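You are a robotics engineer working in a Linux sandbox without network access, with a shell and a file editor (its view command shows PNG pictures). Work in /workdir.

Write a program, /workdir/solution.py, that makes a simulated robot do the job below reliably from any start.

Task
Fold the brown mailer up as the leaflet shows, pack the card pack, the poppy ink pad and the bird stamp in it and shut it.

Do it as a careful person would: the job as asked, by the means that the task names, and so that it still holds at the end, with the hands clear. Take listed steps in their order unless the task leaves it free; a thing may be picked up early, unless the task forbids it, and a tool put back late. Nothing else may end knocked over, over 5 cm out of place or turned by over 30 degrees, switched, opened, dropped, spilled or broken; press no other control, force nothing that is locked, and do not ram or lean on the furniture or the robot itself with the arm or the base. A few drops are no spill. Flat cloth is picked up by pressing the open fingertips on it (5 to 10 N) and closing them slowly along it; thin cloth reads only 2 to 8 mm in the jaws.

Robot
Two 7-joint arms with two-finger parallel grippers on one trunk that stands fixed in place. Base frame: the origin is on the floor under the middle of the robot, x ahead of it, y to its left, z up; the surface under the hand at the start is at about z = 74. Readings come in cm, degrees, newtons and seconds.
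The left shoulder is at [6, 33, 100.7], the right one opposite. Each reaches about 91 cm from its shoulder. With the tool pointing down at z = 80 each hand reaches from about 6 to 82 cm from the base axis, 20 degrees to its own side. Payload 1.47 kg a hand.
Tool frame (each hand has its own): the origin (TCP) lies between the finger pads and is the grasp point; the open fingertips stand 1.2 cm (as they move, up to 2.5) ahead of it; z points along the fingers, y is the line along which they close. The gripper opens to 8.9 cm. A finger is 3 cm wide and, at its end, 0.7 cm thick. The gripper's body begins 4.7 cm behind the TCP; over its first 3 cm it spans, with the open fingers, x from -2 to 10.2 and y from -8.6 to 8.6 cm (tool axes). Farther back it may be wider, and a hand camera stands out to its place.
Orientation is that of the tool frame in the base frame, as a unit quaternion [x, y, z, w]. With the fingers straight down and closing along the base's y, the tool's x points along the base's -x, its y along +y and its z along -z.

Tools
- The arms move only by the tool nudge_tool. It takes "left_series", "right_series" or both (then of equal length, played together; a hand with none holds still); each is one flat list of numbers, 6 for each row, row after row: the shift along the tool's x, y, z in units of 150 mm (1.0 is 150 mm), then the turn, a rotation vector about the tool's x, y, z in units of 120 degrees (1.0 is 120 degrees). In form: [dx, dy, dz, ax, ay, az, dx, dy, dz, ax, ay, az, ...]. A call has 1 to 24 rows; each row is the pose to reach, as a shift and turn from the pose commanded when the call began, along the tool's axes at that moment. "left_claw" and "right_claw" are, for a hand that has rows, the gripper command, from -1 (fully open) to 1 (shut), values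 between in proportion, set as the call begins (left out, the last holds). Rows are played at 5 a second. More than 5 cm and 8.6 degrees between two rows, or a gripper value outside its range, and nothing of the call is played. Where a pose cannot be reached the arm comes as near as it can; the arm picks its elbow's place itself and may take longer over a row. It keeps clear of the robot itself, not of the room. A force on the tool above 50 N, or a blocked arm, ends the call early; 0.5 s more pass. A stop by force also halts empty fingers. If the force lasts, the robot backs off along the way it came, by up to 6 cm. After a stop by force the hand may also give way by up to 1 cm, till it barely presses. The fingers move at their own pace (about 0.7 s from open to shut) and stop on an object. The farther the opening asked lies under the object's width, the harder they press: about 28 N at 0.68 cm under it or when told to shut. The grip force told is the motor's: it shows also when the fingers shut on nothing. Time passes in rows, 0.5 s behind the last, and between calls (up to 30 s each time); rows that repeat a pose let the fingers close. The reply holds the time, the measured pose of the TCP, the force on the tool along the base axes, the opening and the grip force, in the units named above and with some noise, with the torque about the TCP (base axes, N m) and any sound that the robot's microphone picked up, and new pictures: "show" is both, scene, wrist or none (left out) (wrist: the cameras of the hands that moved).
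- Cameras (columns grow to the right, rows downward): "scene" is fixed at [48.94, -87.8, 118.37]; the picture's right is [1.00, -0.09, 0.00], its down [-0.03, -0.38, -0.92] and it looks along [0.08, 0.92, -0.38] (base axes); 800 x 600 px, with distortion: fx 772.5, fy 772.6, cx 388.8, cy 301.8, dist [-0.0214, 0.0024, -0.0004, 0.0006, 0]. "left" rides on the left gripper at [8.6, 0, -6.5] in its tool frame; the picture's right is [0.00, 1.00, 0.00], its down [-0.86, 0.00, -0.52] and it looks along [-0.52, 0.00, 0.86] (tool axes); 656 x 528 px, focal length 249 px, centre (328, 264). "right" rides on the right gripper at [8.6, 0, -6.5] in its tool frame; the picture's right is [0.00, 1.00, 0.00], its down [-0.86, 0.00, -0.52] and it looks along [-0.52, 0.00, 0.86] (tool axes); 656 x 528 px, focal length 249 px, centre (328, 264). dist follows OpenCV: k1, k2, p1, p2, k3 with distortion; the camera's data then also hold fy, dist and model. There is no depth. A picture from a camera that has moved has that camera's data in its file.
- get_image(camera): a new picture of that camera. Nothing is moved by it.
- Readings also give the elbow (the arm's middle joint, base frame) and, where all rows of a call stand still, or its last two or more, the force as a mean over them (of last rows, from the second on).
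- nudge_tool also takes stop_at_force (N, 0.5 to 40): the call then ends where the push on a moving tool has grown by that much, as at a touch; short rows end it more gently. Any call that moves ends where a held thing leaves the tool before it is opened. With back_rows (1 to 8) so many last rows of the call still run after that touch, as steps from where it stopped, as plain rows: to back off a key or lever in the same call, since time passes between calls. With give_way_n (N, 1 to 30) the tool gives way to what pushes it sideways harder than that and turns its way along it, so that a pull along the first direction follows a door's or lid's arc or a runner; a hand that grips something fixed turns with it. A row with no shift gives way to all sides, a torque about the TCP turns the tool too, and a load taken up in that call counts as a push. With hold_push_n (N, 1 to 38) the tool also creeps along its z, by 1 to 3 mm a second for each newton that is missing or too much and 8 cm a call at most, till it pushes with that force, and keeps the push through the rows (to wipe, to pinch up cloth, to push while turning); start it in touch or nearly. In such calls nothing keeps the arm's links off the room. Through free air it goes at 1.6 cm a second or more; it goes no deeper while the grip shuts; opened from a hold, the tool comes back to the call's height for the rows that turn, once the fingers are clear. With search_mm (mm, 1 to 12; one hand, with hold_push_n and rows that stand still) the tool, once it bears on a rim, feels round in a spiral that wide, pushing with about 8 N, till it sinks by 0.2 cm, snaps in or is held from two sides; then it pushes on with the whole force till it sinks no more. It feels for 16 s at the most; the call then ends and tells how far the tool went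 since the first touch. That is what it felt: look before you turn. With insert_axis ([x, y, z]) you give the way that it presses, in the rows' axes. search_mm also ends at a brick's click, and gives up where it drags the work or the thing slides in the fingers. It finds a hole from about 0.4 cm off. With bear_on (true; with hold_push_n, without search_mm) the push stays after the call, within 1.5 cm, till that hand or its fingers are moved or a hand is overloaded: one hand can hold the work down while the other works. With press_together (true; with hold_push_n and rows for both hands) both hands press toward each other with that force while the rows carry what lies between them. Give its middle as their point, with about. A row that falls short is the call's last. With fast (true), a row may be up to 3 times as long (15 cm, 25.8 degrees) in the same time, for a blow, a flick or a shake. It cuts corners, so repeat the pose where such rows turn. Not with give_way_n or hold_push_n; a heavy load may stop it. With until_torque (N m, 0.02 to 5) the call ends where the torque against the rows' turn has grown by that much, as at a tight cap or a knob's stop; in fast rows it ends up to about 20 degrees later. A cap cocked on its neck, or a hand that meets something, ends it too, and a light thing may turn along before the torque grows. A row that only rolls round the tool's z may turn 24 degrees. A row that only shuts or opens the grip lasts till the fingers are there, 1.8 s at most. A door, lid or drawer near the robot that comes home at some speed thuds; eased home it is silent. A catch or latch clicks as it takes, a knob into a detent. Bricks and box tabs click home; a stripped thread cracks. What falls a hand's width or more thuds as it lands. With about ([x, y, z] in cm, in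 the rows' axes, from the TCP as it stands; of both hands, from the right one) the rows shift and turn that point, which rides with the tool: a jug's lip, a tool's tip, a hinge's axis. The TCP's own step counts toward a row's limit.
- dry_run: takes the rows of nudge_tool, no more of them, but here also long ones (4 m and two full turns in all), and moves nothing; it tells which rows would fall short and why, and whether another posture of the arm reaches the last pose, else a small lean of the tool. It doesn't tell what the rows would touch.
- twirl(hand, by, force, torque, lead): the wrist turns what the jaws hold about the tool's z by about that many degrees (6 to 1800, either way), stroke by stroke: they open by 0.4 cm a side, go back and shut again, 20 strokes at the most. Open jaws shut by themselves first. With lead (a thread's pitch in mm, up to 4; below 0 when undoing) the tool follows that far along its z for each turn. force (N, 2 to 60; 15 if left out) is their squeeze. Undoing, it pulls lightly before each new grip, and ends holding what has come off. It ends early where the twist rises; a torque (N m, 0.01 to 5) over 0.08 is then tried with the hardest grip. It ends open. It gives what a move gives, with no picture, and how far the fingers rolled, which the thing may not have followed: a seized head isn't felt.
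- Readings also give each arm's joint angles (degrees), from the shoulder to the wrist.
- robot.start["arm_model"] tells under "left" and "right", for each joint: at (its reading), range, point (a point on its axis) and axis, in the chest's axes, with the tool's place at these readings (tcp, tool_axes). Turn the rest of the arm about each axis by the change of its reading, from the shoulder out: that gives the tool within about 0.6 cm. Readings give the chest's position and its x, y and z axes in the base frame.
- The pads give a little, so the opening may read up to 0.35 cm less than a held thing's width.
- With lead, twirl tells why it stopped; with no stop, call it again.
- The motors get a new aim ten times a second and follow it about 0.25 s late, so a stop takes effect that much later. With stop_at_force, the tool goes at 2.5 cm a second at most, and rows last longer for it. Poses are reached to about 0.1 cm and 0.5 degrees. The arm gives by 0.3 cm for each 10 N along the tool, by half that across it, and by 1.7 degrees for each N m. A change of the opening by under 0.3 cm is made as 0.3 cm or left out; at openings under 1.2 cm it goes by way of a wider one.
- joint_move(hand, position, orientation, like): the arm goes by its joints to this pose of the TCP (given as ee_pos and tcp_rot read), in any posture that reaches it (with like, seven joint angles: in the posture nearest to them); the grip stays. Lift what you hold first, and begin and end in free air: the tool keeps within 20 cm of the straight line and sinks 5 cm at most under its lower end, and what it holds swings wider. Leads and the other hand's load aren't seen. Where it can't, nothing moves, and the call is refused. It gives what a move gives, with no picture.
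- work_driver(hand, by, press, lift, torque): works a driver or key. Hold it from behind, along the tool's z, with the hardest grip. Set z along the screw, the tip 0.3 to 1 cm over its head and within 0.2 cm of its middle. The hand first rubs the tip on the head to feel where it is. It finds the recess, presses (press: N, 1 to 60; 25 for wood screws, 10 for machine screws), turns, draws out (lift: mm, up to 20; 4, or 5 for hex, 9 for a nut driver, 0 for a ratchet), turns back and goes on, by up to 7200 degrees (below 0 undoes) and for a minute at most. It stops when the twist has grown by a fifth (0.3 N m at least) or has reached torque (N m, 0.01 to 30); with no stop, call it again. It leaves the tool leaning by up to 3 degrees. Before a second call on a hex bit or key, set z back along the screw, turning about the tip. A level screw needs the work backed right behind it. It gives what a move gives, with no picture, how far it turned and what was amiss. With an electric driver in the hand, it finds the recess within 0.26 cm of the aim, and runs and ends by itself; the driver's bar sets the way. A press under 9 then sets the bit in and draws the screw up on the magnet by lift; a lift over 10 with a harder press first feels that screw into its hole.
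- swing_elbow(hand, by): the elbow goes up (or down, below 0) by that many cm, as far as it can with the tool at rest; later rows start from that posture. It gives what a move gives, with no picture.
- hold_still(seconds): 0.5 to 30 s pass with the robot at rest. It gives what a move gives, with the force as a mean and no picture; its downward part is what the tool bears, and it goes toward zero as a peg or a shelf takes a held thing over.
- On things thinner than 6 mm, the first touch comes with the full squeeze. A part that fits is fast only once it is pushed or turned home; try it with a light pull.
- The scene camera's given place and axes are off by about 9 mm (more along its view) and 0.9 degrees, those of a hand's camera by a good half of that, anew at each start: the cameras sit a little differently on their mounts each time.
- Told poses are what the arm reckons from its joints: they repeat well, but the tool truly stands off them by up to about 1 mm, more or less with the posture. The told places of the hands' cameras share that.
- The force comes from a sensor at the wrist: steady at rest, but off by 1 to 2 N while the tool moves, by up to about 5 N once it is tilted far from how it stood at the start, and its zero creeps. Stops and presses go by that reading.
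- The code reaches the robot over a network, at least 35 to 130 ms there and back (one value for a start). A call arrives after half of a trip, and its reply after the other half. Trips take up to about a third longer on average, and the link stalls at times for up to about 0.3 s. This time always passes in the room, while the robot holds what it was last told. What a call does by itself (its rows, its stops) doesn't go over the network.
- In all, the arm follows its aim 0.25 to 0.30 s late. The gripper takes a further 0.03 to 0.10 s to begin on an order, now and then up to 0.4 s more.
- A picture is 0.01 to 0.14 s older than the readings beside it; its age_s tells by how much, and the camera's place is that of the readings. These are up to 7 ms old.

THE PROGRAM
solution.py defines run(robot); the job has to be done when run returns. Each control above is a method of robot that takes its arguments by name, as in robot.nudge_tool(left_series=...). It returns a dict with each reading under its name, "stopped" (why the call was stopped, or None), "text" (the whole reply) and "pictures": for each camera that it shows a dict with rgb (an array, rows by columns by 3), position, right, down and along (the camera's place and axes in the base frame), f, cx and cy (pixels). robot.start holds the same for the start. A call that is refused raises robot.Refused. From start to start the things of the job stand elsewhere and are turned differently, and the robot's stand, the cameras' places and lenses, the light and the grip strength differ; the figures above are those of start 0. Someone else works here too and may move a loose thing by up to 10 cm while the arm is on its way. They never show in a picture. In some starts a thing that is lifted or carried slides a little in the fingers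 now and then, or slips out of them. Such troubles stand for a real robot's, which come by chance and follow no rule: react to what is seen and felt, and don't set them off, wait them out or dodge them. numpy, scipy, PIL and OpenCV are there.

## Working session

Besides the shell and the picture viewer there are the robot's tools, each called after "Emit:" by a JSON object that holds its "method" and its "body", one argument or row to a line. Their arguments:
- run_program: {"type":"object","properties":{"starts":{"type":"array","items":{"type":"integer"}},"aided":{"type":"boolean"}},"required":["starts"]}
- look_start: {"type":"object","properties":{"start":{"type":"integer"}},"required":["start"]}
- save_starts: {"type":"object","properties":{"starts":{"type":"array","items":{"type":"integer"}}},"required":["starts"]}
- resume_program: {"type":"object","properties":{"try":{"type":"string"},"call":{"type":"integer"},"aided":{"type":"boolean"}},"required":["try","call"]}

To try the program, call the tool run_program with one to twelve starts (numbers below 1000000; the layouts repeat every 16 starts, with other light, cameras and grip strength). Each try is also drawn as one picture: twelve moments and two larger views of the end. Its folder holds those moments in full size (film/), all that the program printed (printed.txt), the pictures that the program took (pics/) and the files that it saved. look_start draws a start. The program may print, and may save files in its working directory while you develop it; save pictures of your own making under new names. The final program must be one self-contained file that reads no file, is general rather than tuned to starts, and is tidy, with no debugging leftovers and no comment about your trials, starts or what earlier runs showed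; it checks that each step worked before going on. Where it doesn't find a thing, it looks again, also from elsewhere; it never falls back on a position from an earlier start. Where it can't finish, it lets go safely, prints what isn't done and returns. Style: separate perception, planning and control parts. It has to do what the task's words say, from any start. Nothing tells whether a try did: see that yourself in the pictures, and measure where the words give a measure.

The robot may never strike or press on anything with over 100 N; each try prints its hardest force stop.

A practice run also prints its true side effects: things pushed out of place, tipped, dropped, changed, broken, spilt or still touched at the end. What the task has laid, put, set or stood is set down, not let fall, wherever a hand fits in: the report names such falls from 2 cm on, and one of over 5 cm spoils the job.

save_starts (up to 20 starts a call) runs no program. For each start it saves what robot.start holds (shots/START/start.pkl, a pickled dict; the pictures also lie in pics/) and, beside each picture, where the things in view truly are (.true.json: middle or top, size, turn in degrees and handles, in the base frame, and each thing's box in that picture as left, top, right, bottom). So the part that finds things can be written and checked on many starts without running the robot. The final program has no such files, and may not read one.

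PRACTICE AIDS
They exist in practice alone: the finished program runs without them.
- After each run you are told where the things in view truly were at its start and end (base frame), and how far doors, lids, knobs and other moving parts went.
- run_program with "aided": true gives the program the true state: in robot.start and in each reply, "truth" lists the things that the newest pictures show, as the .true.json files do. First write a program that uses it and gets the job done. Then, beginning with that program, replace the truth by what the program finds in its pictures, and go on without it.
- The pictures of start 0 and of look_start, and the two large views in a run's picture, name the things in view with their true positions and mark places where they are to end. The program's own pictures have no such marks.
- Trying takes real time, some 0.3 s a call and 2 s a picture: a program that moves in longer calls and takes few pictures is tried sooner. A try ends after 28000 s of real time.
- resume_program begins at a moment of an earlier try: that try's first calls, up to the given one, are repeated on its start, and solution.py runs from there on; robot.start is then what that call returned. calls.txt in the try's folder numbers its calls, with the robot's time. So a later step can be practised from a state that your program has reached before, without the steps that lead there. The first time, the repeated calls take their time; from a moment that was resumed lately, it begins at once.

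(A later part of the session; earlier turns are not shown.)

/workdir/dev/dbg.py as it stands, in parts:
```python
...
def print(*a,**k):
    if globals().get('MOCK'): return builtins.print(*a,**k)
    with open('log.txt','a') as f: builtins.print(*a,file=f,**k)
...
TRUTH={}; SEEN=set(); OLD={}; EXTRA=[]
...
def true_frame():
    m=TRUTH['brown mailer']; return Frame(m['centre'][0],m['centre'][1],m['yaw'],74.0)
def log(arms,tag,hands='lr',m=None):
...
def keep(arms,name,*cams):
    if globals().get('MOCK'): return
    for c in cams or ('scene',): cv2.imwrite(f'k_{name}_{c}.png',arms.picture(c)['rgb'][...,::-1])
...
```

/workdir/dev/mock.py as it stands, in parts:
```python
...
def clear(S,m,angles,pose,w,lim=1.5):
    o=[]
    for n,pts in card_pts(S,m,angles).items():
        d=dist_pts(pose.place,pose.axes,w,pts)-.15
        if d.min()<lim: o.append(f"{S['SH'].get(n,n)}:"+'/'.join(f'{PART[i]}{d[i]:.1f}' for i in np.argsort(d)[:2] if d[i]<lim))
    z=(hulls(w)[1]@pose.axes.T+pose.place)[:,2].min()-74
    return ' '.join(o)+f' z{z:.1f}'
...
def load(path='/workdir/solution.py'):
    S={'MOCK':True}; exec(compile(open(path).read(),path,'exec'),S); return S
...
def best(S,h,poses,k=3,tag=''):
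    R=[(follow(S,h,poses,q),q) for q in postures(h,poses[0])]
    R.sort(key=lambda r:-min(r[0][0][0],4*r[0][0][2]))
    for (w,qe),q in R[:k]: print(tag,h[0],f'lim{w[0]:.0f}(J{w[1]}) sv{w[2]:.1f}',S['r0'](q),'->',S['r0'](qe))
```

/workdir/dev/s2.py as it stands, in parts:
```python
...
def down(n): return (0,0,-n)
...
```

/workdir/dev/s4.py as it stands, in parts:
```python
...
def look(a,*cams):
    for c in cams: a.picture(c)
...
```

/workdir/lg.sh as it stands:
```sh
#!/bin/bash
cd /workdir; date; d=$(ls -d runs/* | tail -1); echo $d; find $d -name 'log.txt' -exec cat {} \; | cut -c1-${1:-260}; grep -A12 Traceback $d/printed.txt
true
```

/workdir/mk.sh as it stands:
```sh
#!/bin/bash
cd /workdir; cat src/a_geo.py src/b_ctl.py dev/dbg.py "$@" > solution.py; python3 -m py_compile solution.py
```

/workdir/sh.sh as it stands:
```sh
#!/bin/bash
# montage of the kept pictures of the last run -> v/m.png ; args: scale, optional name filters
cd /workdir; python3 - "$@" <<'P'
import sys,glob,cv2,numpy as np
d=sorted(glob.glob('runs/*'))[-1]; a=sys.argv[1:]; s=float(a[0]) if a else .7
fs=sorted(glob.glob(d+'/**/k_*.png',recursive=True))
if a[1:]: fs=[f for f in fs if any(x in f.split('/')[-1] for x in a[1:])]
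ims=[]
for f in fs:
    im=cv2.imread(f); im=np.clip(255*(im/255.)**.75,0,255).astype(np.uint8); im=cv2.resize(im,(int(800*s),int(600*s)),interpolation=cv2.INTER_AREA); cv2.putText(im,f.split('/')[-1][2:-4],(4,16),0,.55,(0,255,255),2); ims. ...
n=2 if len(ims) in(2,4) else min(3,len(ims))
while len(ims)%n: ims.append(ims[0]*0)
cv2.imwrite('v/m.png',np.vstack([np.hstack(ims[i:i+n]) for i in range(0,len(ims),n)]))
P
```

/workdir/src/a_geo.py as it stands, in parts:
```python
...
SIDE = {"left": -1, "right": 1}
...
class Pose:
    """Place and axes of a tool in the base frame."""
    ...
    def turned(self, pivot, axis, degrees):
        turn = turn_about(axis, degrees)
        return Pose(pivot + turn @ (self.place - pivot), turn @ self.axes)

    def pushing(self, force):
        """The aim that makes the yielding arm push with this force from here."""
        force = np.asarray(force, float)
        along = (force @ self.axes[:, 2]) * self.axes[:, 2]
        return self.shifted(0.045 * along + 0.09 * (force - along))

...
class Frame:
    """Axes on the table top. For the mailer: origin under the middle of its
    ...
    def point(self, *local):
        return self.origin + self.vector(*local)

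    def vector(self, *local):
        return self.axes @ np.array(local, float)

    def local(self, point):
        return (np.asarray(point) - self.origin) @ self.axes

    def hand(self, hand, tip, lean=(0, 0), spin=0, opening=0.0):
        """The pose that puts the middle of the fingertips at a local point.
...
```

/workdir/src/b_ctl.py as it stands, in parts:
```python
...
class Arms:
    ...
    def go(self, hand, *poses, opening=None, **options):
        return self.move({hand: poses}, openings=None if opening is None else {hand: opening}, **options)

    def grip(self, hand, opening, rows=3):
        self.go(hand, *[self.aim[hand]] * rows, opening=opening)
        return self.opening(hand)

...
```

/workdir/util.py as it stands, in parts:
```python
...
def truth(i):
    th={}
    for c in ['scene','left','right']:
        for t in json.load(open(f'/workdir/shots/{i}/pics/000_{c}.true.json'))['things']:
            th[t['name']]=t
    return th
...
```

```bash
cd /workdir && cat dev/mock.py util.py; ls; ls dev v | head -100
```

```text
"""kinematic mock: python3 dev/mock.py [x y yaw] runs solution.py and prints the worst margins per log() section"""
import sys; sys.path.insert(0,'/workdir/dev'); sys.path.insert(0,'/workdir')
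from kin import *
from scipy.spatial import ConvexHull
import cv2
def track(K,q,p,R):
    for it in range(12):
        pp,RR,P,A=K.fk(q)
        e=np.r_[p-pp,25*Rot.from_matrix(R@RR.T).as_rotvec()]; n=np.linalg.norm(e)
        if n<.02: break
        J=np.vstack([np.cross(A,pp-P).T,25*A.T])
        q=q+np.degrees(J.T@np.linalg.solve(J@J.T+np.eye(6)*.3,e*min(1,2.5/n)))
    return q,n
def margins(K,q):
    pp,RR,P,A=K.fk(q); J=np.vstack([np.cross(A,pp-P).T,25*A.T])
    m=np.minimum(q-K.rng[:,0],K.rng[:,1]-q); return m.min(),int(m.argmin())+1,np.linalg.svd(J)[1][-1]
def segd(a,b,c,d):
    t=np.linspace(0,1,12)[:,None]; P=a+(b-a)*t; Q=c+(d-c)*t; return np.linalg.norm(P[:,None]-Q[None],axis=2).min()
_H={}
def hulls(w):
    k=round(w,1)
    if k not in _H:
        B=hand_boxes(w); B.append(np.array([[4.3*np.cos(a),4.3*np.sin(a),z] for a in np.arange(8)*np.pi/4 for z in (-15,-28)]))
        pts=[]
        for v in B:
            h=ConvexHull(v); e={tuple(sorted((s[i],s[(i+1)%3]))) for s in h.simplices for i in range(3)}
            pts+=[v[i]+(v[j]-v[i])*t for i,j in e for t in (0,.33,.66,1)]
        _H[k]=([ConvexHull(v).equations for v in B],np.unique(np.round(pts,2),axis=0),B)
    return _H[k]
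PART=['fing','fing2','knuck']*2+['body','box','cam','brack','wrist']
def dist_pts(p,R,w,pts):
    L=(pts-p)@R; d=np.array([(L@E[:,:3].T+E[:,3]).max(1).min() for E in hulls(w)[0]]); return d
def hand_hand(a,b):
    d=dist_pts(*a,hulls(b[2])[1]@b[1].T+b[0]); return d.min()
def card_pts(S,m,angles,res=.5):
    out={}
    for n,(T,t) in S['fold'](angles).items():
        poly=np.array(S['PANELS'][n][3],np.float32); lo,hi=poly.min(0),poly.max(0)
        g=[(x,y) for x in np.arange(lo[0],hi[0],res) for y in np.arange(lo[1],hi[1],res) if cv2.pointPolygonTest(poly,(float(x),float(y)),False)>0]
        g+=[a+(b-a)*k for a,b in zip(poly,np.roll(poly,1,0)) for k in np.linspace(0,1,int(np.linalg.norm(b-a)/.3)+2)]
        g=np.c_[np.array(g),np.full(len(g),.15)]; out[n]=(g@T.T+t)@m.axes.T+m.origin
    return out
def clear(S,m,angles,pose,w,lim=1.5):
    o=[]
    for n,pts in card_pts(S,m,angles).items():
        d=dist_pts(pose.place,pose.axes,w,pts)-.15
        if d.min()<lim: o.append(f"{S['SH'].get(n,n)}:"+'/'.join(f'{PART[i]}{d[i]:.1f}' for i in np.argsort(d)[:2] if d[i]<lim))
    z=(hulls(w)[1]@pose.axes.T+pose.place)[:,2].min()-74
    return ' '.join(o)+f' z{z:.1f}'
def draw(S,m,angles,hands,az=-60,el=20,sc=11,size=420,ctr=(0,3,9)):
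    f=-np.array([np.cos(np.radians(el))*np.cos(np.radians(az)),np.cos(np.radians(el))*np.sin(np.radians(az)),np.sin(np.radians(el))]); r=np.cross(f,[0,0,1]); r/=np.linalg.norm(r); u=np.cross(r,f)
    zb=np.full((size,size),1e9); im=np.full((size,size,3),235,np.uint8); F=[]
    for n,(T,t) in S['fold'](angles).items():
        poly=np.array(S['PANELS'][n][3]); F.append((np.c_[poly,np.full(len(poly),.15)]@T.T+t,(90,160,220),1))
    for (pose,w),col in zip(hands,((200,120,90),(110,190,110),(150,150,150),(150,150,150))):
        for v in hulls(w)[2]:
            V=m.local(v@pose.axes.T+pose.place); F+=[(V[s],col,0) for s in ConvexHull(v).simplices]
    yy,xx=np.mgrid[:size,:size]
    for V,col,edge in F:
        V=V-ctr; P=np.c_[size/2+sc*V@r,size/2-sc*V@u,V@f]; n=np.cross(V-V.mean(0),np.roll(V,1,0)-V.mean(0)).sum(0); n/=np.linalg.norm(n)+1e-9
        k=np.linalg.lstsq(np.c_[P[:,:2],np.ones(len(P))],P[:,2],rcond=None)[0]; M=np.zeros((size,size),np.uint8); pp=[np.round(P[:,:2]).astype(np.int32)]; cv2.fillPoly(M,pp,1)
        if edge: cv2.polylines(M,pp,True,2)
        d=np.clip(k[0]*xx+k[1]*yy+k[2],P[:,2].min(),P[:,2].max()); ok=(M>0)&(d<zb); zb[ok]=d[ok]; im[ok]=np.array(col)*(.55+.45*abs(n@unit3(np.array([.3,-.5,.8])))); im[ok&(M==2)]=0
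    return im
def unit3(v): return v/np.linalg.norm(v)
class Mock:
    class Refused(Exception): pass
    def __init__(s,box,start=15):
        st=pickle.load(open(f'/workdir/shots/{start}/start.pkl','rb')); s.q={h:np.array(st[h+'_joint angles'],float) for h in KIN}; s.w={h:8.9 for h in KIN}; s.t=0; s.box=list(box); s.reset()
        s.cmd={h:KIN[h].fk(s.q[h])[:2] for h in KIN}; s.start=s.rep()
    def reset(s): s.worst={h:[999,0,99,0] for h in KIN}; s.hh=s.aa=99; s.moved=set()
    def rep(s):
        r={'t':s.t,'stopped':None,'text':'','pictures':{},'truth':[{'name':'brown mailer','centre':[s.box[0],s.box[1],74.1],'yaw':s.box[2],'tilt':0}]}
        for h in KIN:
            p,R=s.cmd[h]; r.update({h+'_ee_pos':list(p),h+'_tcp_rot':list(Rot.from_matrix(R).as_quat()),h+'_ft_force':[0,0,0],h+'_wrist_torque':[0,0,0],h+'_width':round(s.w[h],1),h+'_joint angles':list(s.q[h])})
        return r
    def check(s):
        s.hh=min(s.hh,hand_hand(*[(*s.cmd[h],s.w[h]) for h in KIN]))
        A,B=(KIN[h].caps(s.q[h]) for h in KIN); s.aa=min(s.aa,min(segd(a[0],a[1],b[0],b[1])-a[2]-b[2] for a in A[2:] for b in B[2:]))
    def nudge_tool(s,**a):
        c0=dict(s.cmd); ser={h:np.reshape(a[h+'_series'],(-1,6)) for h in KIN if a.get(h+'_series')}
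        for h in ser:
            if h+'_claw' in a: s.w[h]=(1-a[h+'_claw'])*4.45
        n=len(next(iter(ser.values())))
        for i in range(n):
            for h,v in ser.items():
                p=c0[h][0]+c0[h][1]@v[i,:3]*15; R=c0[h][1]@Rot.from_rotvec(np.radians(v[i,3:]*120)).as_matrix(); q0=s.q[h]
                s.q[h],e=track(KIN[h],q0,p,R); s.cmd[h]=(p,R); m,j,sv=margins(KIN[h],s.q[h]); W=s.worst[h]; s.moved.add(h)
                if m<W[0]: W[0],W[1]=m,j
                W[2]=min(W[2],sv if e<.1 else -e); W[3]=max(W[3],abs(s.q[h]-q0).max())
            s.check()
        s.t+=n*.2+.6; return s.rep()
    def hold_still(s,seconds): s.t+=seconds; return s.rep()
    def get_image(s,camera): r=s.rep(); r['pictures']={camera:None}; return r
    def joint_move(s,hand,position,orientation,like):
        R=Rot.from_quat(orientation).as_matrix(); q,ok=KIN[hand].ik(np.array(position),R,like,pull=like); s.q[hand]=q; s.cmd[hand]=(np.array(position),R); s.t+=1.5
        if not ok: print('JM FAIL')
        return s.rep()
def load(path='/workdir/solution.py'):
    S={'MOCK':True}; exec(compile(open(path).read(),path,'exec'),S); return S
if __name__=='__main__':
    S=load(); box=[float(v) for v in sys.argv[1:4]] or [49,23.3,-90]; M=Mock(box)
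    def log(arms,tag,*a,**k):
        print(f"{tag:10s} t{M.t:.0f}",*[f"|{h[0]} lim{W[0]:.0f}(J{W[1]}) sv{W[2]:.1f} dq{W[3]:.0f} {S['r0'](M.q[h])}" for h,W in M.worst.items() if h in M.moved],f'hh{M.hh:.0f} aa{M.aa:.0f}'); M.reset()
    S['log']=log; S['run'](M)
def postures(h,pose,n=40,seed=0):
    K=KIN[h]; rng=np.random.default_rng(seed); out=[]
    for i in range(n):
        j3=rng.uniform(-150,150); az=np.degrees(np.arctan2(abs(pose.place[1]-K.pt[0][1]),pose.place[0]-6))
        q,ok=K.ik(pose.place,pose.axes,[az-j3*.8,rng.uniform(-40,60),j3,110,rng.uniform(-90,90),rng.uniform(0,90),rng.uniform(-150,100)],it=40)
        if ok and K.fk(q)[2][3][2]>106 and all(abs(q-o).max()>20 for o in out): out.append(q)
    return out
def follow(S,h,poses,q):
    K=KIN[h]; w=[999,0,99]
    for r in S['rows_through'](h,poses[0],poses[1:],4.5):
        q,e=track(K,q,r.place,r.axes); m,j,sv=margins(K,q)
        if m<w[0]: w[0],w[1]=m,j
        w[2]=min(w[2],sv if e<.1 else -e)
    return w,q
def best(S,h,poses,k=3,tag=''):
    R=[(follow(S,h,poses,q),q) for q in postures(h,poses[0])]
    R.sort(key=lambda r:-min(r[0][0][0],4*r[0][0][2]))
    for (w,qe),q in R[:k]: print(tag,h[0],f'lim{w[0]:.0f}(J{w[1]}) sv{w[2]:.1f}',S['r0'](q),'->',S['r0'](qe))
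import pickle, json, numpy as np, cv2
from PIL import Image
def load(i): return pickle.load(open(f'/workdir/shots/{i}/start.pkl','rb'))
def truth(i):
    th={}
    for c in ['scene','left','right']:
        for t in json.load(open(f'/workdir/shots/{i}/pics/000_{c}.true.json'))['things']:
            th[t['name']]=t
    return th
def proj(p,P):
    P=np.asarray(P,float); d=P-np.asarray(p['position'])
    z=d@np.asarray(p['along']); z=np.where(z>0.1,z,np.nan)
    x=d@np.asarray(p['right'])/z; y=d@np.asarray(p['down'])/z
    if 'dist' in p:
        k1,k2,p1,p2,k3=p['dist']; r2=x*x+y*y; k=1+k1*r2+k2*r2*r2+k3*r2**3
        x,y=x*k+2*p1*x*y+p2*(r2+2*x*x), y*k+p1*(r2+2*y*y)+2*p2*x*y
    return np.stack([x*p['f']+p['cx'],y*p.get('fy',p['f'])+p['cy']],-1)
def ortho(p,org,ex,ey,xr,yr,res):
    xs=np.arange(xr[0],xr[1],1/res); ys=np.arange(yr[1],yr[0],-1/res)
    X,Y=np.meshgrid(xs,ys)
    P=np.asarray(org)+X[...,None]*np.asarray(ex)+Y[...,None]*np.asarray(ey)
    uv=np.nan_to_num(proj(p,P),nan=-100).astype(np.float32)
    return cv2.remap(p['rgb'],uv[...,0],uv[...,1],cv2.INTER_CUBIC)
__pycache__
dev
lg.sh
mk.sh
pics
runs
sh.sh
shots
solution.py
src
start0
util.py
v
dev:
dbg.py
e1.py
e2.py
e3.py
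e4.py
e5.py
e6.py
fitik.py
kin.py
lib0.py
lib1.py
mock.py
r.py
r0.py
s1.py
s2.py
s3.py
s4.py

v:
a.png
b.png
blank0.png
blank0l.png
d.png
leaflet0.png
leaflet4.png
m.png
maps.png
o13.png
ortho.png
scenes0.png
scenes1.png
```

View /workdir/v/leaflet0.png

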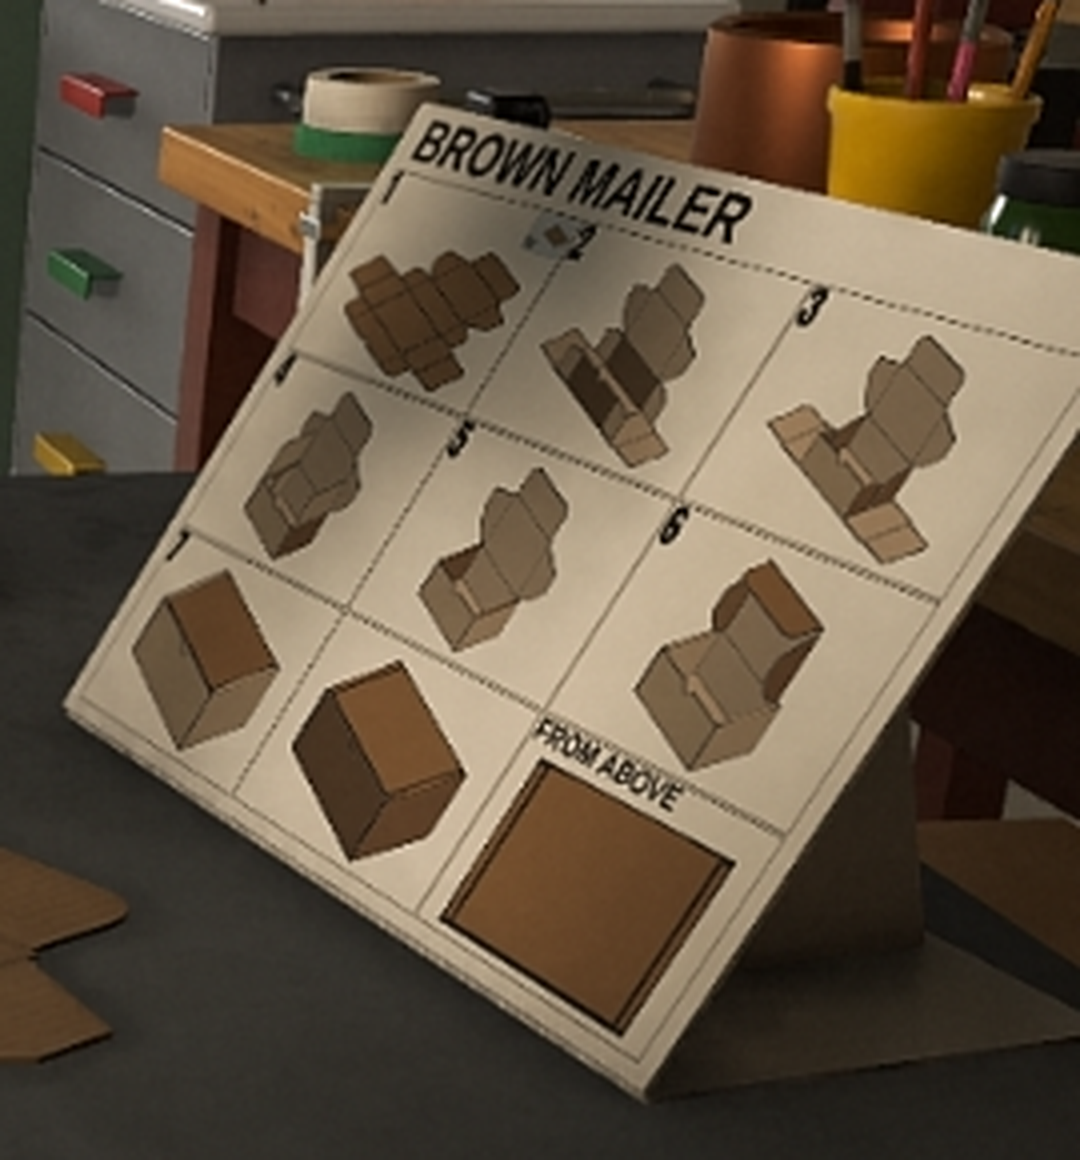

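```bash
cd /workdir && ls runs/037_start15 runs/037_start15/film; ./lg.sh; cat runs/037_start15/printed.txt | tail -50 | cut -c1-260; ./sh.sh 0.8 e_
```

```text
runs/037_start15:
calls.txt
film
film.png
k_dl_left.png
k_dr_right.png
k_e_left.png
k_e_scene.png
log.txt
pics
printed.txt
solution.py

runs/037_start15/film:
00_185s.png
01_195s.png
02_195s.png
03_198s.png
04_210s.png
05_210s.png
06_210s.png
07_221s.png
08_234s.png
09_242s.png
10_242s.png
11_242s.png
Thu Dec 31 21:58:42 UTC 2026
runs/037_start15
w4 #3 t199 |r[7.9 -0.6 2.4] F[-1.6 0.1 1.1] w4.41 | ri=46 rt=99 ro=90 lfe=90 lbe=90 rfe=90 rbe=90 F=87 rw=5 B=89 c=(47.6,24.5,74.1,-91.0,0)
w3 #4 t200 |r[8.7 -0.5 1.8] F[-0.9 -0.3 3.0] w3.43 | ri=61 c=(47.7,24.5,74.1,-91.0,0)
w2 #5 t201 |r[9.7 -0.7 1.8] F[3.3 -1.5 6.4] w1.4 | ri=106 rt=74 c=(47.7,24.6,74.1,-90.0,0)
shut #6 t202 |l[-9.4 -0.2 1.1] F[-1.1 0.3 4.3] w0.31 |r[9.5 -0.7 1.7] F[0.6 0.7 5.5] w0.97 | ri=104 rt=76
open #9 t206 |r[9.5 -0.7 1.7] F[0.0 0.1 0.1] w2.46 | ri=100 rt=79
released #15 t210 |l[-9.4 -0.3 1.1] F[0.2 0.1 -0.1] w3.0 |r[9.5 -0.5 1.7] F[1.8 -0.4 6.2] w0.97 | lfe=84 lbe=77 c=(47.7,24.6,74.1,-91.0,0) <heard: click, click>
tilt #17 t216 |l[-28.0 -0.5 2.8] F[-0.0 0.1 0.1] |r[9.6 -0.5 1.7] F[1.6 -2.6 7.1] w0.94 | c=(47.8,24.6,75.9,-91.0,10)
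up #22 t221 |l[-10.6 -0.6 9.3] F[-0.5 0.5 -0.3] |r[9.5 -0.6 1.7] F[1.6 -2.4 6.3] w0.94 | lfe=90 lbe=90 lo=90 lt=4 li=3 c=(47.8,24.6,74.2,-91.0,0)
r45 #24 t223 |l[-8.7 -0.5 8.9] F[-4.5 -0.6 1.8] | lt=41 B=86 li=10 c=(47.8,24.5,74.2,-91.0,0)
r108 #25 t225 |l[-7.2 -0.5 6.9] F[-0.0 0.8 5.9] | lt=100 li=13 c=(47.8,24.5,74.1,-91.0,0)
off #26 t227 |l[-16.9 -0.5 11.7] F[0.2 0.0 -0.3] | lfe=84 lo=47 lt=50 li=2 c=(47.8,24.6,74.2,-91.0,0)
again #27 t230 |l[-9.8 -0.6 8.4] F[-0.0 0.1 0.9] w6.01 | lfe=88 lbe=88 lo=75 lt=77 li=5
r95 #29 t231 |l[-7.4 -0.6 6.1] F[-0.2 -0.1 0.9] w6.01 | rt=81 lfe=90 lbe=90 lo=90 lt=93 li=7
r120 #30 t232 |l[-7.2 -0.6 3.6] F[0.6 0.4 2.1] w6.04 | lt=100 li=24
w4 #31 t234 |l[-8.0 -0.6 2.4] F[1.0 -0.8 1.2] w4.29 | li=48
w3 #32 t234 |l[-8.6 -0.6 1.6] F[1.9 -1.9 4.8] w3.51 | li=62 c=(47.8,24.7,74.1,-91.0,0)
w2 #33 t236 |l[-9.6 -0.6 1.6] F[0.0 -0.6 6.7] w1.44 | lt=74 li=106 c=(47.9,24.7,74.1,-91.0,0)
shut #34 t237 |l[-9.4 -0.5 1.6] F[0.7 -2.0 7.3] w0.97 |r[9.5 -0.6 1.6] F[-0.1 0.1 4.5] w0.97 | c=(47.8,24.7,74.1,-91.0,0)
open #37 t240 |l[-9.4 -0.4 1.6] F[0.3 -0.4 -0.2] w2.54 | lt=79 li=100 c=(47.7,24.7,74.2,-91.0,0)
free #41 t242 |l[-15.9 -2.0 17.7] F[0.2 0.0 -0.3] w2.54 |r[9.5 -0.5 1.6] F[0.3 0.4 4.6] w0.94 | 
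```

View /workdir/v/m.png

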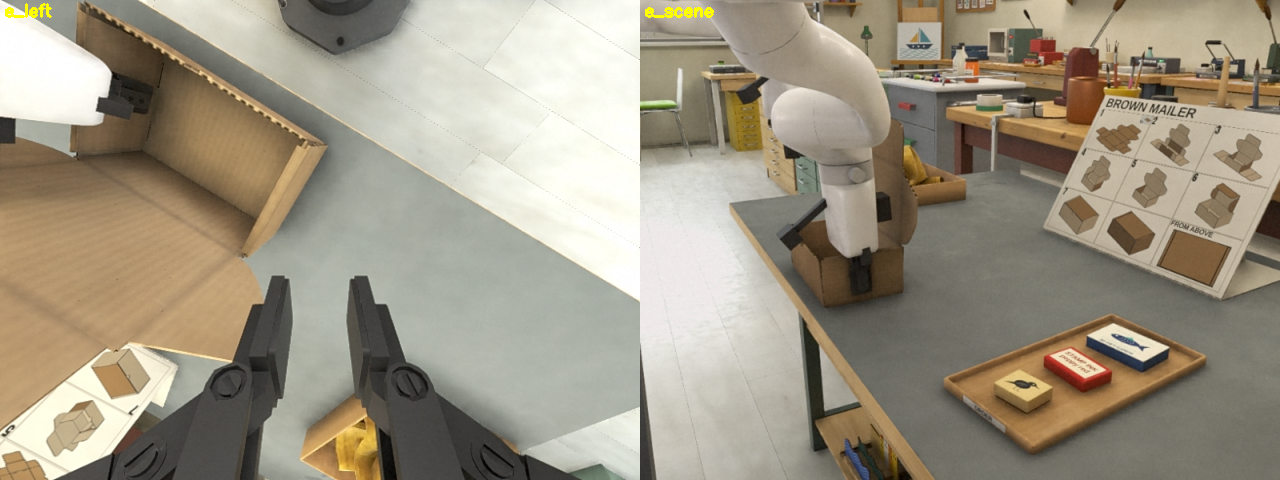

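```bash
cd /workdir && python3 -c "
from util import *
t=truth(15)
for k,v in t.items():
    if 'now' not in v: print(k,{a:b for a,b in v.items() if a not in('name',)})
for k,v in t.items():
    if 'now' in v: print(k,{a:b for a,b in v.items() if a not in('name','box')})
" | cut -c1-330; cat dev/kin.py | head -70
```

```text
brown mailer {'centre': [53.7, 23.5, 74.1], 'size': [19.6, 12.3, 0.3], 'yaw': -89.0, 'tilt': 0, 'foot_top_z': [74.0, 74.3], 'box': [498, 213, 656, 289]}
card pack {'centre': [70.5, -16.4, 75.2], 'size': [8.5, 5.5, 1.6], 'yaw': -80.0, 'tilt': 0, 'foot_top_z': [74.4, 76.0], 'box': [288, 323, 341, 356]}
brown mailer inside {'top': [54.1, 23.5, 74.3], 'size': [15.2, 9.6], 'yaw': -89.0}
poppy ink pad {'centre': [61.6, -17.6, 75.2], 'size': [7.0, 4.6, 1.6], 'yaw': -87.0, 'tilt': 0, 'foot_top_z': [74.4, 76.0], 'box': [282, 286, 329, 315]}
bird stamp {'centre': [53.2, -18.7, 75.3], 'size': [5.0, 4.2, 1.8], 'yaw': -77.0, 'tilt': 0, 'foot_top_z': [74.4, 76.2], 'box': [274, 238, 316, 274]}
order tray {'centre': [62.1, -17.5, 74.6], 'size': [15.0, 29.0, 1.3], 'yaw': -83.0, 'tilt': 0, 'foot_top_z': [74.0, 75.3], 'box': [234, 210, 359, 365]}
brown mailer front wall {'centre': [44.0, 23.3, 74.1], 'moves': 'turns', 'axis': [-0.01, 1.0, 0.0], 'pivot': [47.6, 23.4, 74.1], 'now': 0.0, 'shut_open': [90.0, 0.0]}
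brown mailer left front ear {'centre': [43.9, 35.6, 74.1], 'handles': [[44.3, 37.8, 74.1]], 'moves': 'turns', 'axis': [1.0, 0.01, 0.0], 'pivot': [43.7, 32.8, 74.1], 'now': -0.0, 'shut_open': [90.0, 0.0]}
brown mailer left outer wall {'centre': [53.5, 37.0, 74.1], 'moves': 'turns', 'axis': [1.0, 0.01, 0.0], 'pivot': [53.6, 33.3, 74.1], 'now': 0.0, 'shut_open': [90.0, 0.0]}
brown mailer right front ear {'centre': [44.2, 11.1, 74.1], 'handles': [[44.6, 8.9, 74.1]], 'moves': 'turns', 'axis': [-1.0, -0.01, 0.0], 'pivot': [44.0, 13.8, 74.1], 'now': -0.0, 'shut_open': [90.0, 0.0]}
brown mailer left wall top {'centre': [53.5, 40.9, 74.1], 'moves': 'turns', 'axis': [1.0, 0.01, 0.0], 'pivot': [53.5, 40.6, 74.1], 'now': 0.0, 'shut_open': [90.0, 0.0]}
brown mailer right outer wall {'centre': [53.9, 10.0, 74.1], 'moves': 'turns', 'axis': [-1.0, -0.01, 0.0], 'pivot': [53.9, 13.6, 74.1], 'now': 0.0, 'shut_open': [90.0, 0.0]}
brown mailer back wall {'centre': [63.5, 23.6, 74.1], 'moves': 'turns', 'axis': [0.01, -1.0, 0.0], 'pivot': [59.9, 23.5, 74.1], 'now': -0.0, 'shut_open': [90.0, 0.0]}
brown mailer left inner wall {'centre': [53.4, 44.9, 74.1], 'handles': [[53.4, 47.7, 74.1]], 'moves': 'turns', 'axis': [1.0, 0.01, 0.0], 'pivot': [53.5, 41.3, 74.1], 'now': 0.0, 'shut_open': [90.0, 0.0]}
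brown mailer left back ear {'centre': [63.2, 35.9, 74.1], 'handles': [[62.8, 38.0, 74.1]], 'moves': 'turns', 'axis': [1.0, 0.01, 0.0], 'pivot': [63.5, 33.1, 74.1], 'now': 0.0, 'shut_open': [90.0, 0.0]}
brown mailer right inner wall {'centre': [54.0, 2.1, 74.1], 'handles': [[54.0, -0.8, 74.1]], 'moves': 'turns', 'axis': [-1.0, -0.01, 0.0], 'pivot': [54.0, 5.7, 74.1], 'now': 0.0, 'shut_open': [90.0, 0.0]}
import numpy as np, pickle
from scipy.spatial.transform import Rotation as Rot
S0=pickle.load(open('/workdir/shots/0/start.pkl','rb'))
CH=np.array([0,0,100.71])
def rv(a,t):
    a=np.asarray(a)/np.linalg.norm(a); K=np.array([[0,-a[2],a[1]],[a[2],0,-a[0]],[-a[1],a[0],0]]); return np.eye(3)+np.sin(t)*K+(1-np.cos(t))*K@K
class Kin:
    def __init__(s,h):
        m=S0['arm_model'][h]; s.h=h; s.at=np.array(m['at']); s.rng=np.array(m['range']); s.pt=np.array(m['point'])+CH; s.ax=np.array(m['axis'])
        s.tcp=np.array(m['tcp'])+CH; s.R=np.array(m['tool_axes']).T
        u,_,v=np.linalg.svd(s.R); s.R=u@v
    def fk(s,q):
        R=np.eye(3); t=np.zeros(3); P=[];A=[]
        for i in range(7):
            P.append(R@s.pt[i]+t); A.append(R@s.ax[i])
            Ri=rv(s.ax[i],np.radians(q[i]-s.at[i])); t=R@(s.pt[i]-Ri@s.pt[i])+t; R=R@Ri
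        return R@s.tcp+t,R@s.R,np.array(P),np.array(A)
    def ik(s,p,R,q,it=80,pull=None):
        q=np.array(q,float)
        for k in range(it):
            pp,RR,P,A=s.fk(q)
            e=np.r_[p-pp,25*Rot.from_matrix(R@RR.T).as_rotvec()]
            if np.linalg.norm(e)<0.01 and (pull is None or k>25): return q,True
            J=np.vstack([np.cross(A,pp-P).T,25*A.T])
            Ji=J.T@np.linalg.inv(J@J.T+np.eye(6)*1.0)
            n=np.linalg.norm(e); dq=np.degrees(Ji@(e*min(1,10/max(n,1e-9))))
            if pull is not None and k<25: dq+=(np.eye(7)-np.linalg.pinv(J)@J)@(np.asarray(pull)-q)*0.3
            q=np.clip(q+dq,s.rng[:,0],s.rng[:,1])
        return q,False
    def caps(s,q):
        p,R,P,A=s.fk(q)
        f=P[4]-A[4]*np.sign((P[4]-P[3])@A[4])*34.25
        w=P[6]-R[:,2]*9.7
        fd=(P[4]-f)/34.25
        return [(P[0]-[0,0,26],P[0],6.0),(P[1],P[2],5.0),(P[3],P[3],6.0),(P[3],f+fd*9,4.8),(f+fd*9,P[4],4.5),(P[4],w,4.7),(w,P[6],4.3)]
KIN={h:Kin(h) for h in ('left','right')}
def hand_boxes(w):
    """convex pieces (vertex lists) in tool frame for opening w"""
    sy=(w/2+2.6-3.5)/5.5; zj=-15+5.91+5.5*np.sqrt(1-sy*sy); yj=w/2+2.6; zt=zj+6.1; y=w/2
    out=[]
    def prism(yz,hx): return np.array([[x,a,b] for x in (-hx,hx) for a,b in yz])
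    for s in (-1,1):
        out.append(prism([(s*y,zt),(s*(y+.7),zt),(s*(y+1.3),zt-3.8),(s*y,zt-3.8)],1.5))
        out.append(prism([(s*(y+.3),zt-3.8),(s*(y+1.6),zt-3.6),(s*(yj+1.0),zj+.4),(s*(yj+.8),zj-.8),(s*(y+.4),zt-5.2)],1.4))
        out.append(prism([(s*(yj+1.0),zj),(s*(yj+1.4),zj-1.5),(s*4.5,-9.6),(s*2,-7.5),(s*(y+.4),zt-4.6)],1.0))
    out.append(np.array([[x*a,yy*b,z] for a,b,z in ((2,4.9,-4.7),(2,4.9,-7.7),(3.2,5.3,-10),(3.75,4.5,-13),(3.75,3.75,-15)) for x in (-1,1) for yy in (-1,1)]))
    out.append(np.array([[x,yy,z] for x in (-2.5,-4.7) for yy in (-1.5,1.5) for z in (-8,-12.3)]))
    al=np.array([-.52,0,.86]); dn=np.array([-.86,0,-.52]); c=np.array([8.6,0,-6.5])
    out.append(np.array([c+a*al+d*dn+[0,yy,0] for a in (-2.8,0) for d in (-1.5,1.5) for yy in (-1.6,1.6)]))
    out.append(np.array([np.array(e)+d*np.array([.6,0,-.6])+[0,yy,0] for e in ((9.3,0,-8),(3,0,-14)) for d in (-.7,.7) for yy in (-.7,.7)]))
    return out
```

```bash
cd /workdir && cat > dev/s5.py <<'E'

def press_top(a,h,F=18):
    m=true_frame(); s=SIDE[h]; T=lambda Z: m.hand(h,(s*9.5,-.5,Z),(0,-3),0)
    a.go(h,T(11),T(9),opening=0); a.go(h,T(7.6).pushing(down(F)),step=.6); look(a,h); log(a,'press',h[0]); a.go(h,T(10)); look(a,h); log(a,'off',h[0])
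def slide(a,x,y):
    m=true_frame(); n=Frame(x,y,-90,74); p=a.aim['right']
    a.go('right',Pose(n.point(*m.local(p.place)),n.axes@m.axes.T@p.axes),step=2); look(a,'scene'); log(a,'slid')
GOODS=(('card pack',5.5,1.6),('poppy ink pad',4.6,1.6),('bird stamp',4.2,1.8))
def pack(a):
    m=true_frame(); z=.3
    for name,w,hgt in GOODS:
        look(a,'scene'); t=TRUTH[name]; yaw=t['yaw']-90; spin=(-90-yaw+10)%180-10
        g=Frame(t['centre'][0],t['centre'][1],-90,74); G=lambda Z: g.hand('right',(0,0,Z),(0,0),spin,w)
        a.go('right',G(14),G(4),opening=w+1.6); a.go('right',G(.75),step=1.5); a.grip('right',w-.4,3); log(a,'grip','r'); print(a.reply['right_grasp_force'])
        B=lambda Z: m.hand('right',(0,.4,Z),(0,0),0,w)
        a.go('right',G(4),G(14),m.hand('right',(18,-2,14),(0,0),0,w),m.hand('right',(10,-2,12),(0,0),0,w),B(11),B(z+1.2)); log(a,'over','r')
        print(a.go('right',B(z-.4),step=.3,stop_at_force=4)); log(a,'down','r')
        a.grip('right',w+.9,2); a.go('right',B(11),m.hand('right',(10,-2,13),(0,0),0,w),m.hand('right',(18,-2,14),(0,0),0,w)); z+=hgt
        look(a,'right'); print(name,TRUTH[name])
E
cat > dev/r.py <<'E'
@guarded
def run(a):
    look(a,'scene','right')
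    press_top(a,'left'); m=true_frame()
    a.go('left',m.hand('left',(-16,-2,18),(-15,0),30))
    slide(a,50,15); m=true_frame()
    a.grip('right',2.5); a.go('right',m.hand('right',(9.5,-.5,10.5),(0,-3),0)); press_top(a,'right')
    a.go('right',m.hand('right',(18,-2,14)))
    pack(a); keep(a,'e','scene','right','left'); log(a,'end')
E
./mk.sh dev/s2.py dev/s3.py dev/s4.py dev/s5.py dev/r.py
```

```text
(no output)
```

Emit:
{"method": "resume_program", "body": {
  "try": "037_start15",
  "call": 147,
  "aided": true
}}

```text
start 15: the program ran to its end; ended at 308 s after 48 calls; force stops 0; side effects: none; picture: runs/038_start15/film.png
truly, at the start (base frame, cm): brown mailer middle [53.7, 23.5, 74.1], turned -89.0 degrees; card pack middle [70.5, -16.4, 75.2], turned -80.0 degrees; brown mailer inside top [54.1, 23.5, 74.3], turned -89.0 degrees; poppy ink pad middle [61.6, -17.6, 75.2], turned -87.0 degrees; bird stamp middle [53.2, -18.7, 75.3], turned -77.0 degrees; brown mailer front wall middle [44.0, 23.3, 74.1], turned to 0.0 degrees (shut 90.0, open 0.0); brown mailer left front ear middle [43.9, 35.6, 74.1], turned to -0.0 degrees (shut 90.0, open 0.0); brown mailer left outer wall middle [53.5, 37.0, 74.1], turned to 0.0 degrees (shut 90.0, open 0.0); brown mailer right front ear middle [44.2, 11.1, 74.1], turned to -0.0 degrees (shut 90.0, open 0.0); brown mailer left wall top middle [53.5, 40.9, 74.1], turned to 0.0 degrees (shut 90.0, open 0.0); brown mailer right outer wall middle [53.9, 10.0, 74.1], turned to 0.0 degrees (shut 90.0, open 0.0); brown mailer back wall middle [63.5, 23.6, 74.1], turned to -0.0 degrees (shut 90.0, open 0.0); order tray middle [62.1, -17.5, 74.6], turned -83.0 degrees; brown mailer left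 inner wall middle [53.4, 44.9, 74.1], turned to 0.0 degrees (shut 90.0, open 0.0); brown mailer left back ear middle [63.2, 35.9, 74.1], turned to 0.0 degrees (shut 90.0, open 0.0); brown mailer right inner wall middle [54.0, 2.1, 74.1], turned to 0.0 degrees (shut 90.0, open 0.0)
truly, at the end (base frame, cm): brown mailer middle [50.0, 15.1, 74.1], turned -90.0 degrees; card pack middle [50.2, 15.0, 75.1], turned 0.0 degrees; brown mailer inside top [50.4, 15.1, 74.3], turned -90.0 degrees; poppy ink pad middle [50.3, 15.0, 76.7], turned 0.0 degrees; bird stamp middle [50.2, 15.0, 78.4], turned 0.0 degrees; brown mailer right lid wing middle [56.8, 3.7, 87.4], turned to 5.1 degrees (shut 90.0, open 0.0); brown mailer right wall top middle [50.0, 5.6, 81.5], turned to 85.8 degrees (shut 90.0, open 0.0); brown mailer right outer wall middle [50.0, 5.2, 77.8], turned to 89.6 degrees (shut 90.0, open 0.0); brown mailer right front ear middle [46.5, 5.6, 77.8], turned to 89.5 degrees (shut 90.0, open 0.0); brown mailer right inner wall middle [50.0, 5.9, 77.9], turned to 93.6 degrees (shut 90.0, open 0.0); brown mailer right back ear middle [53.6, 5.6, 77.8], turned to 89.5 degrees (shut 90.0, open 0.0); brown mailer left lid wing middle [57.0, 26.5, 87.4], turned to -0.0 degrees (shut 90.0, open 0.0); brown mailer lid middle [57.0, 15.1, 87.4], turned to 0.4 degrees (shut 90.0, open 0.0); brown mailer left wall top middle [50.0, 24.6, 81.5], turned to 86.3 degrees (shut 90.0, open 0.0); brown mailer front wall middle [43.7, 15.1, 77.8], turned to 87.2 degrees (shut 90.0, open 0.0); brown mailer left front ear middle [46.4, 24.6, 77.8], turned to 89.5 degrees (shut 90.0, open 0.0)
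truly, parts that move: brown mailer front wall turns from 90 (shut) to 0 (open) degrees: 0 at the start, 0 to 87.2 on the way, 87.2 at the end; brown mailer left front ear turns from 90 (shut) to 0 (open) degrees: -0 at the start, -0 to 90.7 on the way, 89.5 at the end; brown mailer left outer wall turns from 90 (shut) to 0 (open) degrees: 0 at the start, 0 to 90.4 on the way, 89.6 at the end; brown mailer right front ear turns from 90 (shut) to 0 (open) degrees: -0 at the start, -0 to 90.1 on the way, 89.5 at the end; brown mailer left wall top turns from 90 (shut) to 0 (open) degrees: 0 at the start, 0 to 99.8 on the way, 86.3 at the end; brown mailer right outer wall turns from 90 (shut) to 0 (open) degrees: 0 at the start, 0 to 90.4 on the way, 89.6 at the end; brown mailer back wall turns from 90 (shut) to 0 (open) degrees: -0 at the start, -0 to 89.4 on the way, 86.1 at the end; brown mailer left inner wall turns from 90 (shut) to 0 (open) degrees: 0 at the start, 0 to 106.5 on the way, 93.1 at the end
```

```bash
cd /workdir && ./lg.sh; ./sh.sh 0.6
```

```text
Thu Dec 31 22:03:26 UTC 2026
runs/038_start15
press #5 t246 |l[-9.4 -0.5 7.7] F[-0.1 -4.4 18.4] | ri=100 ro=90 rfe=90 rt=81 rbe=90 F=87 B=86 rw=5 lt=86 li=93 lo=90 lfe=90 lbe=90 c=(47.7,24.7,74.1,-91.0,0) <heard: click, click>
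off #7 t247 |l[-9.5 -0.5 10.0] F[0.2 0.0 -0.2] | c=(47.7,24.7,74.2,-91.0,0)
slid #10 t250 |l[-25.6 -4.0 18.0] F[0.2 -0.0 -0.1] |r[9.5 -0.6 1.6] F[-1.4 0.4 3.4] w0.94 | c=(50.0,15.1,74.2,-90.0,0)
press #15 t255 |r[9.5 -0.5 7.6] F[4.1 -4.6 17.1] | ri=94 rt=86 c=(50.0,15.1,74.1,-90.0,0)
off #17 t256 |r[9.6 -0.4 9.7] F[-0.4 0.1 0.0] | c=(49.9,15.0,74.1,-90.0,0)
grip #22 t265 |r[31.4 20.5 0.4] F[0.0 0.9 2.8] w5.54 | 
19.4
over #23 t270 |r[0.1 0.2 1.0] F[-0.0 -0.4 -0.7] w5.54 | 
True
down #24 t272 |r[0.1 0.2 0.4] F[0.2 0.1 0.0] w5.54 | c=(50.0,15.1,74.1,-90.0,0) <stopped in row 5 (right hand): the force on the tool changed by as much as was asked; the commanded pose now l>
card pack {'name': 'card pack', 'centre': [50.2, 15.0, 75.1], 'size': [8.5, 5.5, 1.6], 'yaw': 0.0, 'tilt': 0, 'foot_top_z': [74.3, 75.9]}
grip #31 t281 |r[32.7 11.3 0.8] F[-0.1 -0.3 0.6] w4.6 | 
19.0
over #32 t286 |r[0.2 0.3 3.1] F[-0.0 -0.1 -0.7] w4.6 | 
True
down #33 t288 |r[0.1 0.3 2.2] F[-0.3 0.0 0.5] w4.6 |  <stopped in row 5 (right hand): the force on the tool changed by as much as was asked; the commanded pose now l>
poppy ink pad {'name': 'poppy ink pad', 'centre': [50.3, 15.0, 76.7], 'size': [7.0, 4.6, 1.6], 'yaw': 0.0, 'tilt': 0, 'foot_top_z': [75.9, 77.5]}
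grip #40 t297 |r[33.8 2.9 0.8] F[0.1 -0.3 0.3] w4.21 | 
18.9
over #41 t302 |r[0.1 0.2 4.7] F[0.2 -0.3 -0.7] w4.21 | 
True
down #42 t304 |r[0.1 0.3 3.9] F[-0.2 -0.2 0.6] w4.21 |  <stopped in row 5 (right hand): the force on the tool changed by as much as was asked; the commanded pose now l>
bird stamp {'name': 'bird stamp', 'centre': [50.2, 15.0, 78.4], 'size': [5.0, 4.2, 1.8], 'yaw': 0.0, 'tilt': 0, 'foot_top_z': [77.5, 79.3]}
end #48 t307 |l[-25.6 -4.0 18.0] F[0.2 -0.2 -0.4] |r[18.1 -2.0 14.1] F[0.0 0.1 0.1] w5.11 | 
```

```bash
cd /workdir && cat > /tmp/t1.py <<'E'
import sys; sys.path.insert(0,'/workdir/dev')
from mock import *
S=load(); globals().update({k:S[k] for k in ('Frame','Pose','SIDE','sin','cos','fold')})
m=Frame(50,15,-90,74)
base={'front wall':87,'back wall':86}
for h in ('left','right'):
    base.update({f'{h} front ear':90,f'{h} back ear':90,f'{h} outer wall':90,f'{h} wall top':86,f'{h} inner wall':94})
def tuckpose(h,t,th,g,spin,X,r):
    p=m.hand(h,(SIDE[h]*X,6.15,7.48+11.9+r),(SIDE[h]*g,0),spin)
    ax=m.vector(1,0,0)
    return p.turned(m.point(0,6.15,19.38),ax,t).turned(m.point(0,6.15,7.48),ax,th).turned(m.point(0,6.15,.15),ax,-4)
for h in ('right','left'):
  for g in (45,65,90):
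    for spin in (90,270):
        X,r={45:(5.8,4.2),65:(6,4),90:(6,4.2)}[g]
        P=[tuckpose(h,t,0,g,spin,X,r) for t in range(0,131,10)]
        best(S,h,P,2,f'g{g} sp{spin}')
        if h=='right':
            for t in (0,90,110,130): print('     ',t,clear(S,m,{**base,'tuck flap':t},tuckpose(h,t,0,g,spin,X,r),.3,.8))
E
python3 /tmp/t1.py
```

```text
g45 sp90 r lim-2(J6) sv7.9 [-18 37 59 95 13 43 -68] -> [14 76 27 101 -36 -97 -137]
g45 sp90 r lim-7(J6) sv5.2 [-26 49 72 95 -8 42 -55] -> [26 72 12 100 -24 -102 -125]
      0 tk:fing-0.0/fing-0.0 z22.4
      90 tk:fing-0.0/fing-0.0 z14.8
      110 tk:fing-0.0/fing-0.0 z8.1
      130 F:cam-0.3/brack0.6 tk:fing-0.0/fing0.0 rfe:brack0.7 ro:body0.5/brack0.7 rt:body0.5 z0.5
g45 sp270 r lim2(J5) sv3.2 [11 25 20 93 43 51 95] -> [29 42 5 128 161 104 -117]
g45 sp270 r lim-1(J1) sv3.5 [175 -29 -140 94 31 47 102] -> [176 -90 -132 105 -54 -82 24]
      0 tk:fing-0.0/fing-0.0 z22.2
      90 tk:fing-0.0/fing-0.0 z14.8
      110 tk:fing-0.0/fing-0.0 z8.1
      130 tk:fing-0.0/fing0.0 ro:body0.5 rt:body0.5 z0.5
g65 sp90 r lim34(J6) sv7.1 [-36 65 81 106 -5 27 -68] -> [-16 82 47 106 -72 -61 -139]
g65 sp90 r lim9(J1) sv7.0 [144 -66 -98 106 -7 27 -66] -> [166 -80 -135 106 -71 -63 -139]
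      0 tk:fing-0.0/fing0.0 z21.9
      90 tk:fing-0.0/fing0.0 z14.5
      110 tk:fing-0.0/fing0.0 z10.6
      130 F:cam0.7 tk:fing-0.0/fing-0.0 rfe:cam0.4 rw:body0.5 ro:cam0.1 rt:cam0.1 ri:cam0.4 z5.3
g65 sp270 r lim35(J5) sv8.8 [18 25 6 101 77 58 67] -> [22 36 2 124 136 90 -111]
g65 sp270 r lim38(J5) sv8.0 [1 27 27 101 70 52 69] -> [4 39 21 123 129 82 -116]
      0 tk:fing-0.0/fing0.0 z17.4
      90 tk:fing-0.0/fing0.0 z14.5
      110 tk:fing-0.0/fing0.0 z10.6
      130 tk:fing-0.0/fing-0.0 rw:body0.5 z5.3
g90 sp90 r lim24(J6) sv5.5 [5 64 16 69 -92 -71 51] -> [4 66 17 82 -89 -71 -95]
g90 sp90 r lim26(J5) sv5.1 [-8 72 43 67 -116 -58 56] -> [-22 90 68 76 -149 -42 -69]
      0 tk:fing-0.0/fing-0.0 z18.7
      90 tk:fing-0.0/fing0.0 z14.1
      110 tk:fing-0.0/fing-0.0 rw:body-0.2 z12.2
      130 tk:fing-0.0/fing-0.0 rw:body-1.4/knuck-0.3 z8.9
g90 sp270 r lim67(J4) sv11.9 [12 32 7 105 101 75 45] -> [17 35 2 111 105 79 -94]
g90 sp270 r lim54(J5) sv11.8 [42 35 -30 106 114 90 49] -> [51 42 -38 113 121 98 -88]
      0 tk:fing-0.0/fing-0.0 rw:cam-0.8/brack0.5 z12.1
      90 tk:fing-0.0/fing0.0 z14.1
      110 tk:fing-0.0/fing-0.0 rw:body-0.2 z12.2
      130 tk:fing-0.0/fing-0.0 rw:body-1.4/knuck-0.3 z10.7
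g45 sp90 l lim23(J2) sv4.7 [-71 58 90 105 -15 64 -69] -> [-65 95 47 119 -104 -59 -131]
g45 sp90 l lim-3(J2) sv4.8 [-68 79 101 103 -38 73 -54] -> [-83 121 62 113 -145 -36 -100]
g45 sp270 l lim26(J4) sv6.9 [-53 22 54 104 29 69 79] -> [-57 49 38 137 98 87 -121]
g45 sp270 l lim26(J4) sv10.1 [-24 15 20 103 41 75 72] -> [-29 39 11 138 109 107 -117]
g65 sp90 l lim12(J6) sv6.3 [-20 55 13 62 -128 -87 68] -> [-52 76 39 105 -112 -70 -107]
g65 sp90 l lim-6(J5) sv6.1 [-32 60 41 59 -150 -80 79] -> [-73 115 82 97 -181 -46 -54]
g65 sp270 l lim42(J4) sv11.4 [-27 21 16 105 57 83 59] -> [-36 36 16 128 90 95 -106]
g65 sp270 l lim42(J4) sv11.0 [3 22 -18 104 66 92 55] -> [-6 36 -15 128 100 111 -105]
g90 sp90 l lim11(J5) sv6.1 [-35 71 40 65 -131 -83 63] -> [-51 88 67 74 -164 -70 -59]
g90 sp90 l lim10(J6) sv6.2 [148 -69 -146 66 -126 -86 60] -> [131 -84 -121 75 -154 -72 -65]
g90 sp270 l lim67(J4) sv12.0 [-17 32 -1 105 77 103 46] -> [-22 35 3 111 73 99 -94]
g90 sp270 l lim66(J4) sv11.3 [-44 36 32 106 65 89 50] -> [-55 44 42 113 57 80 -86]
```

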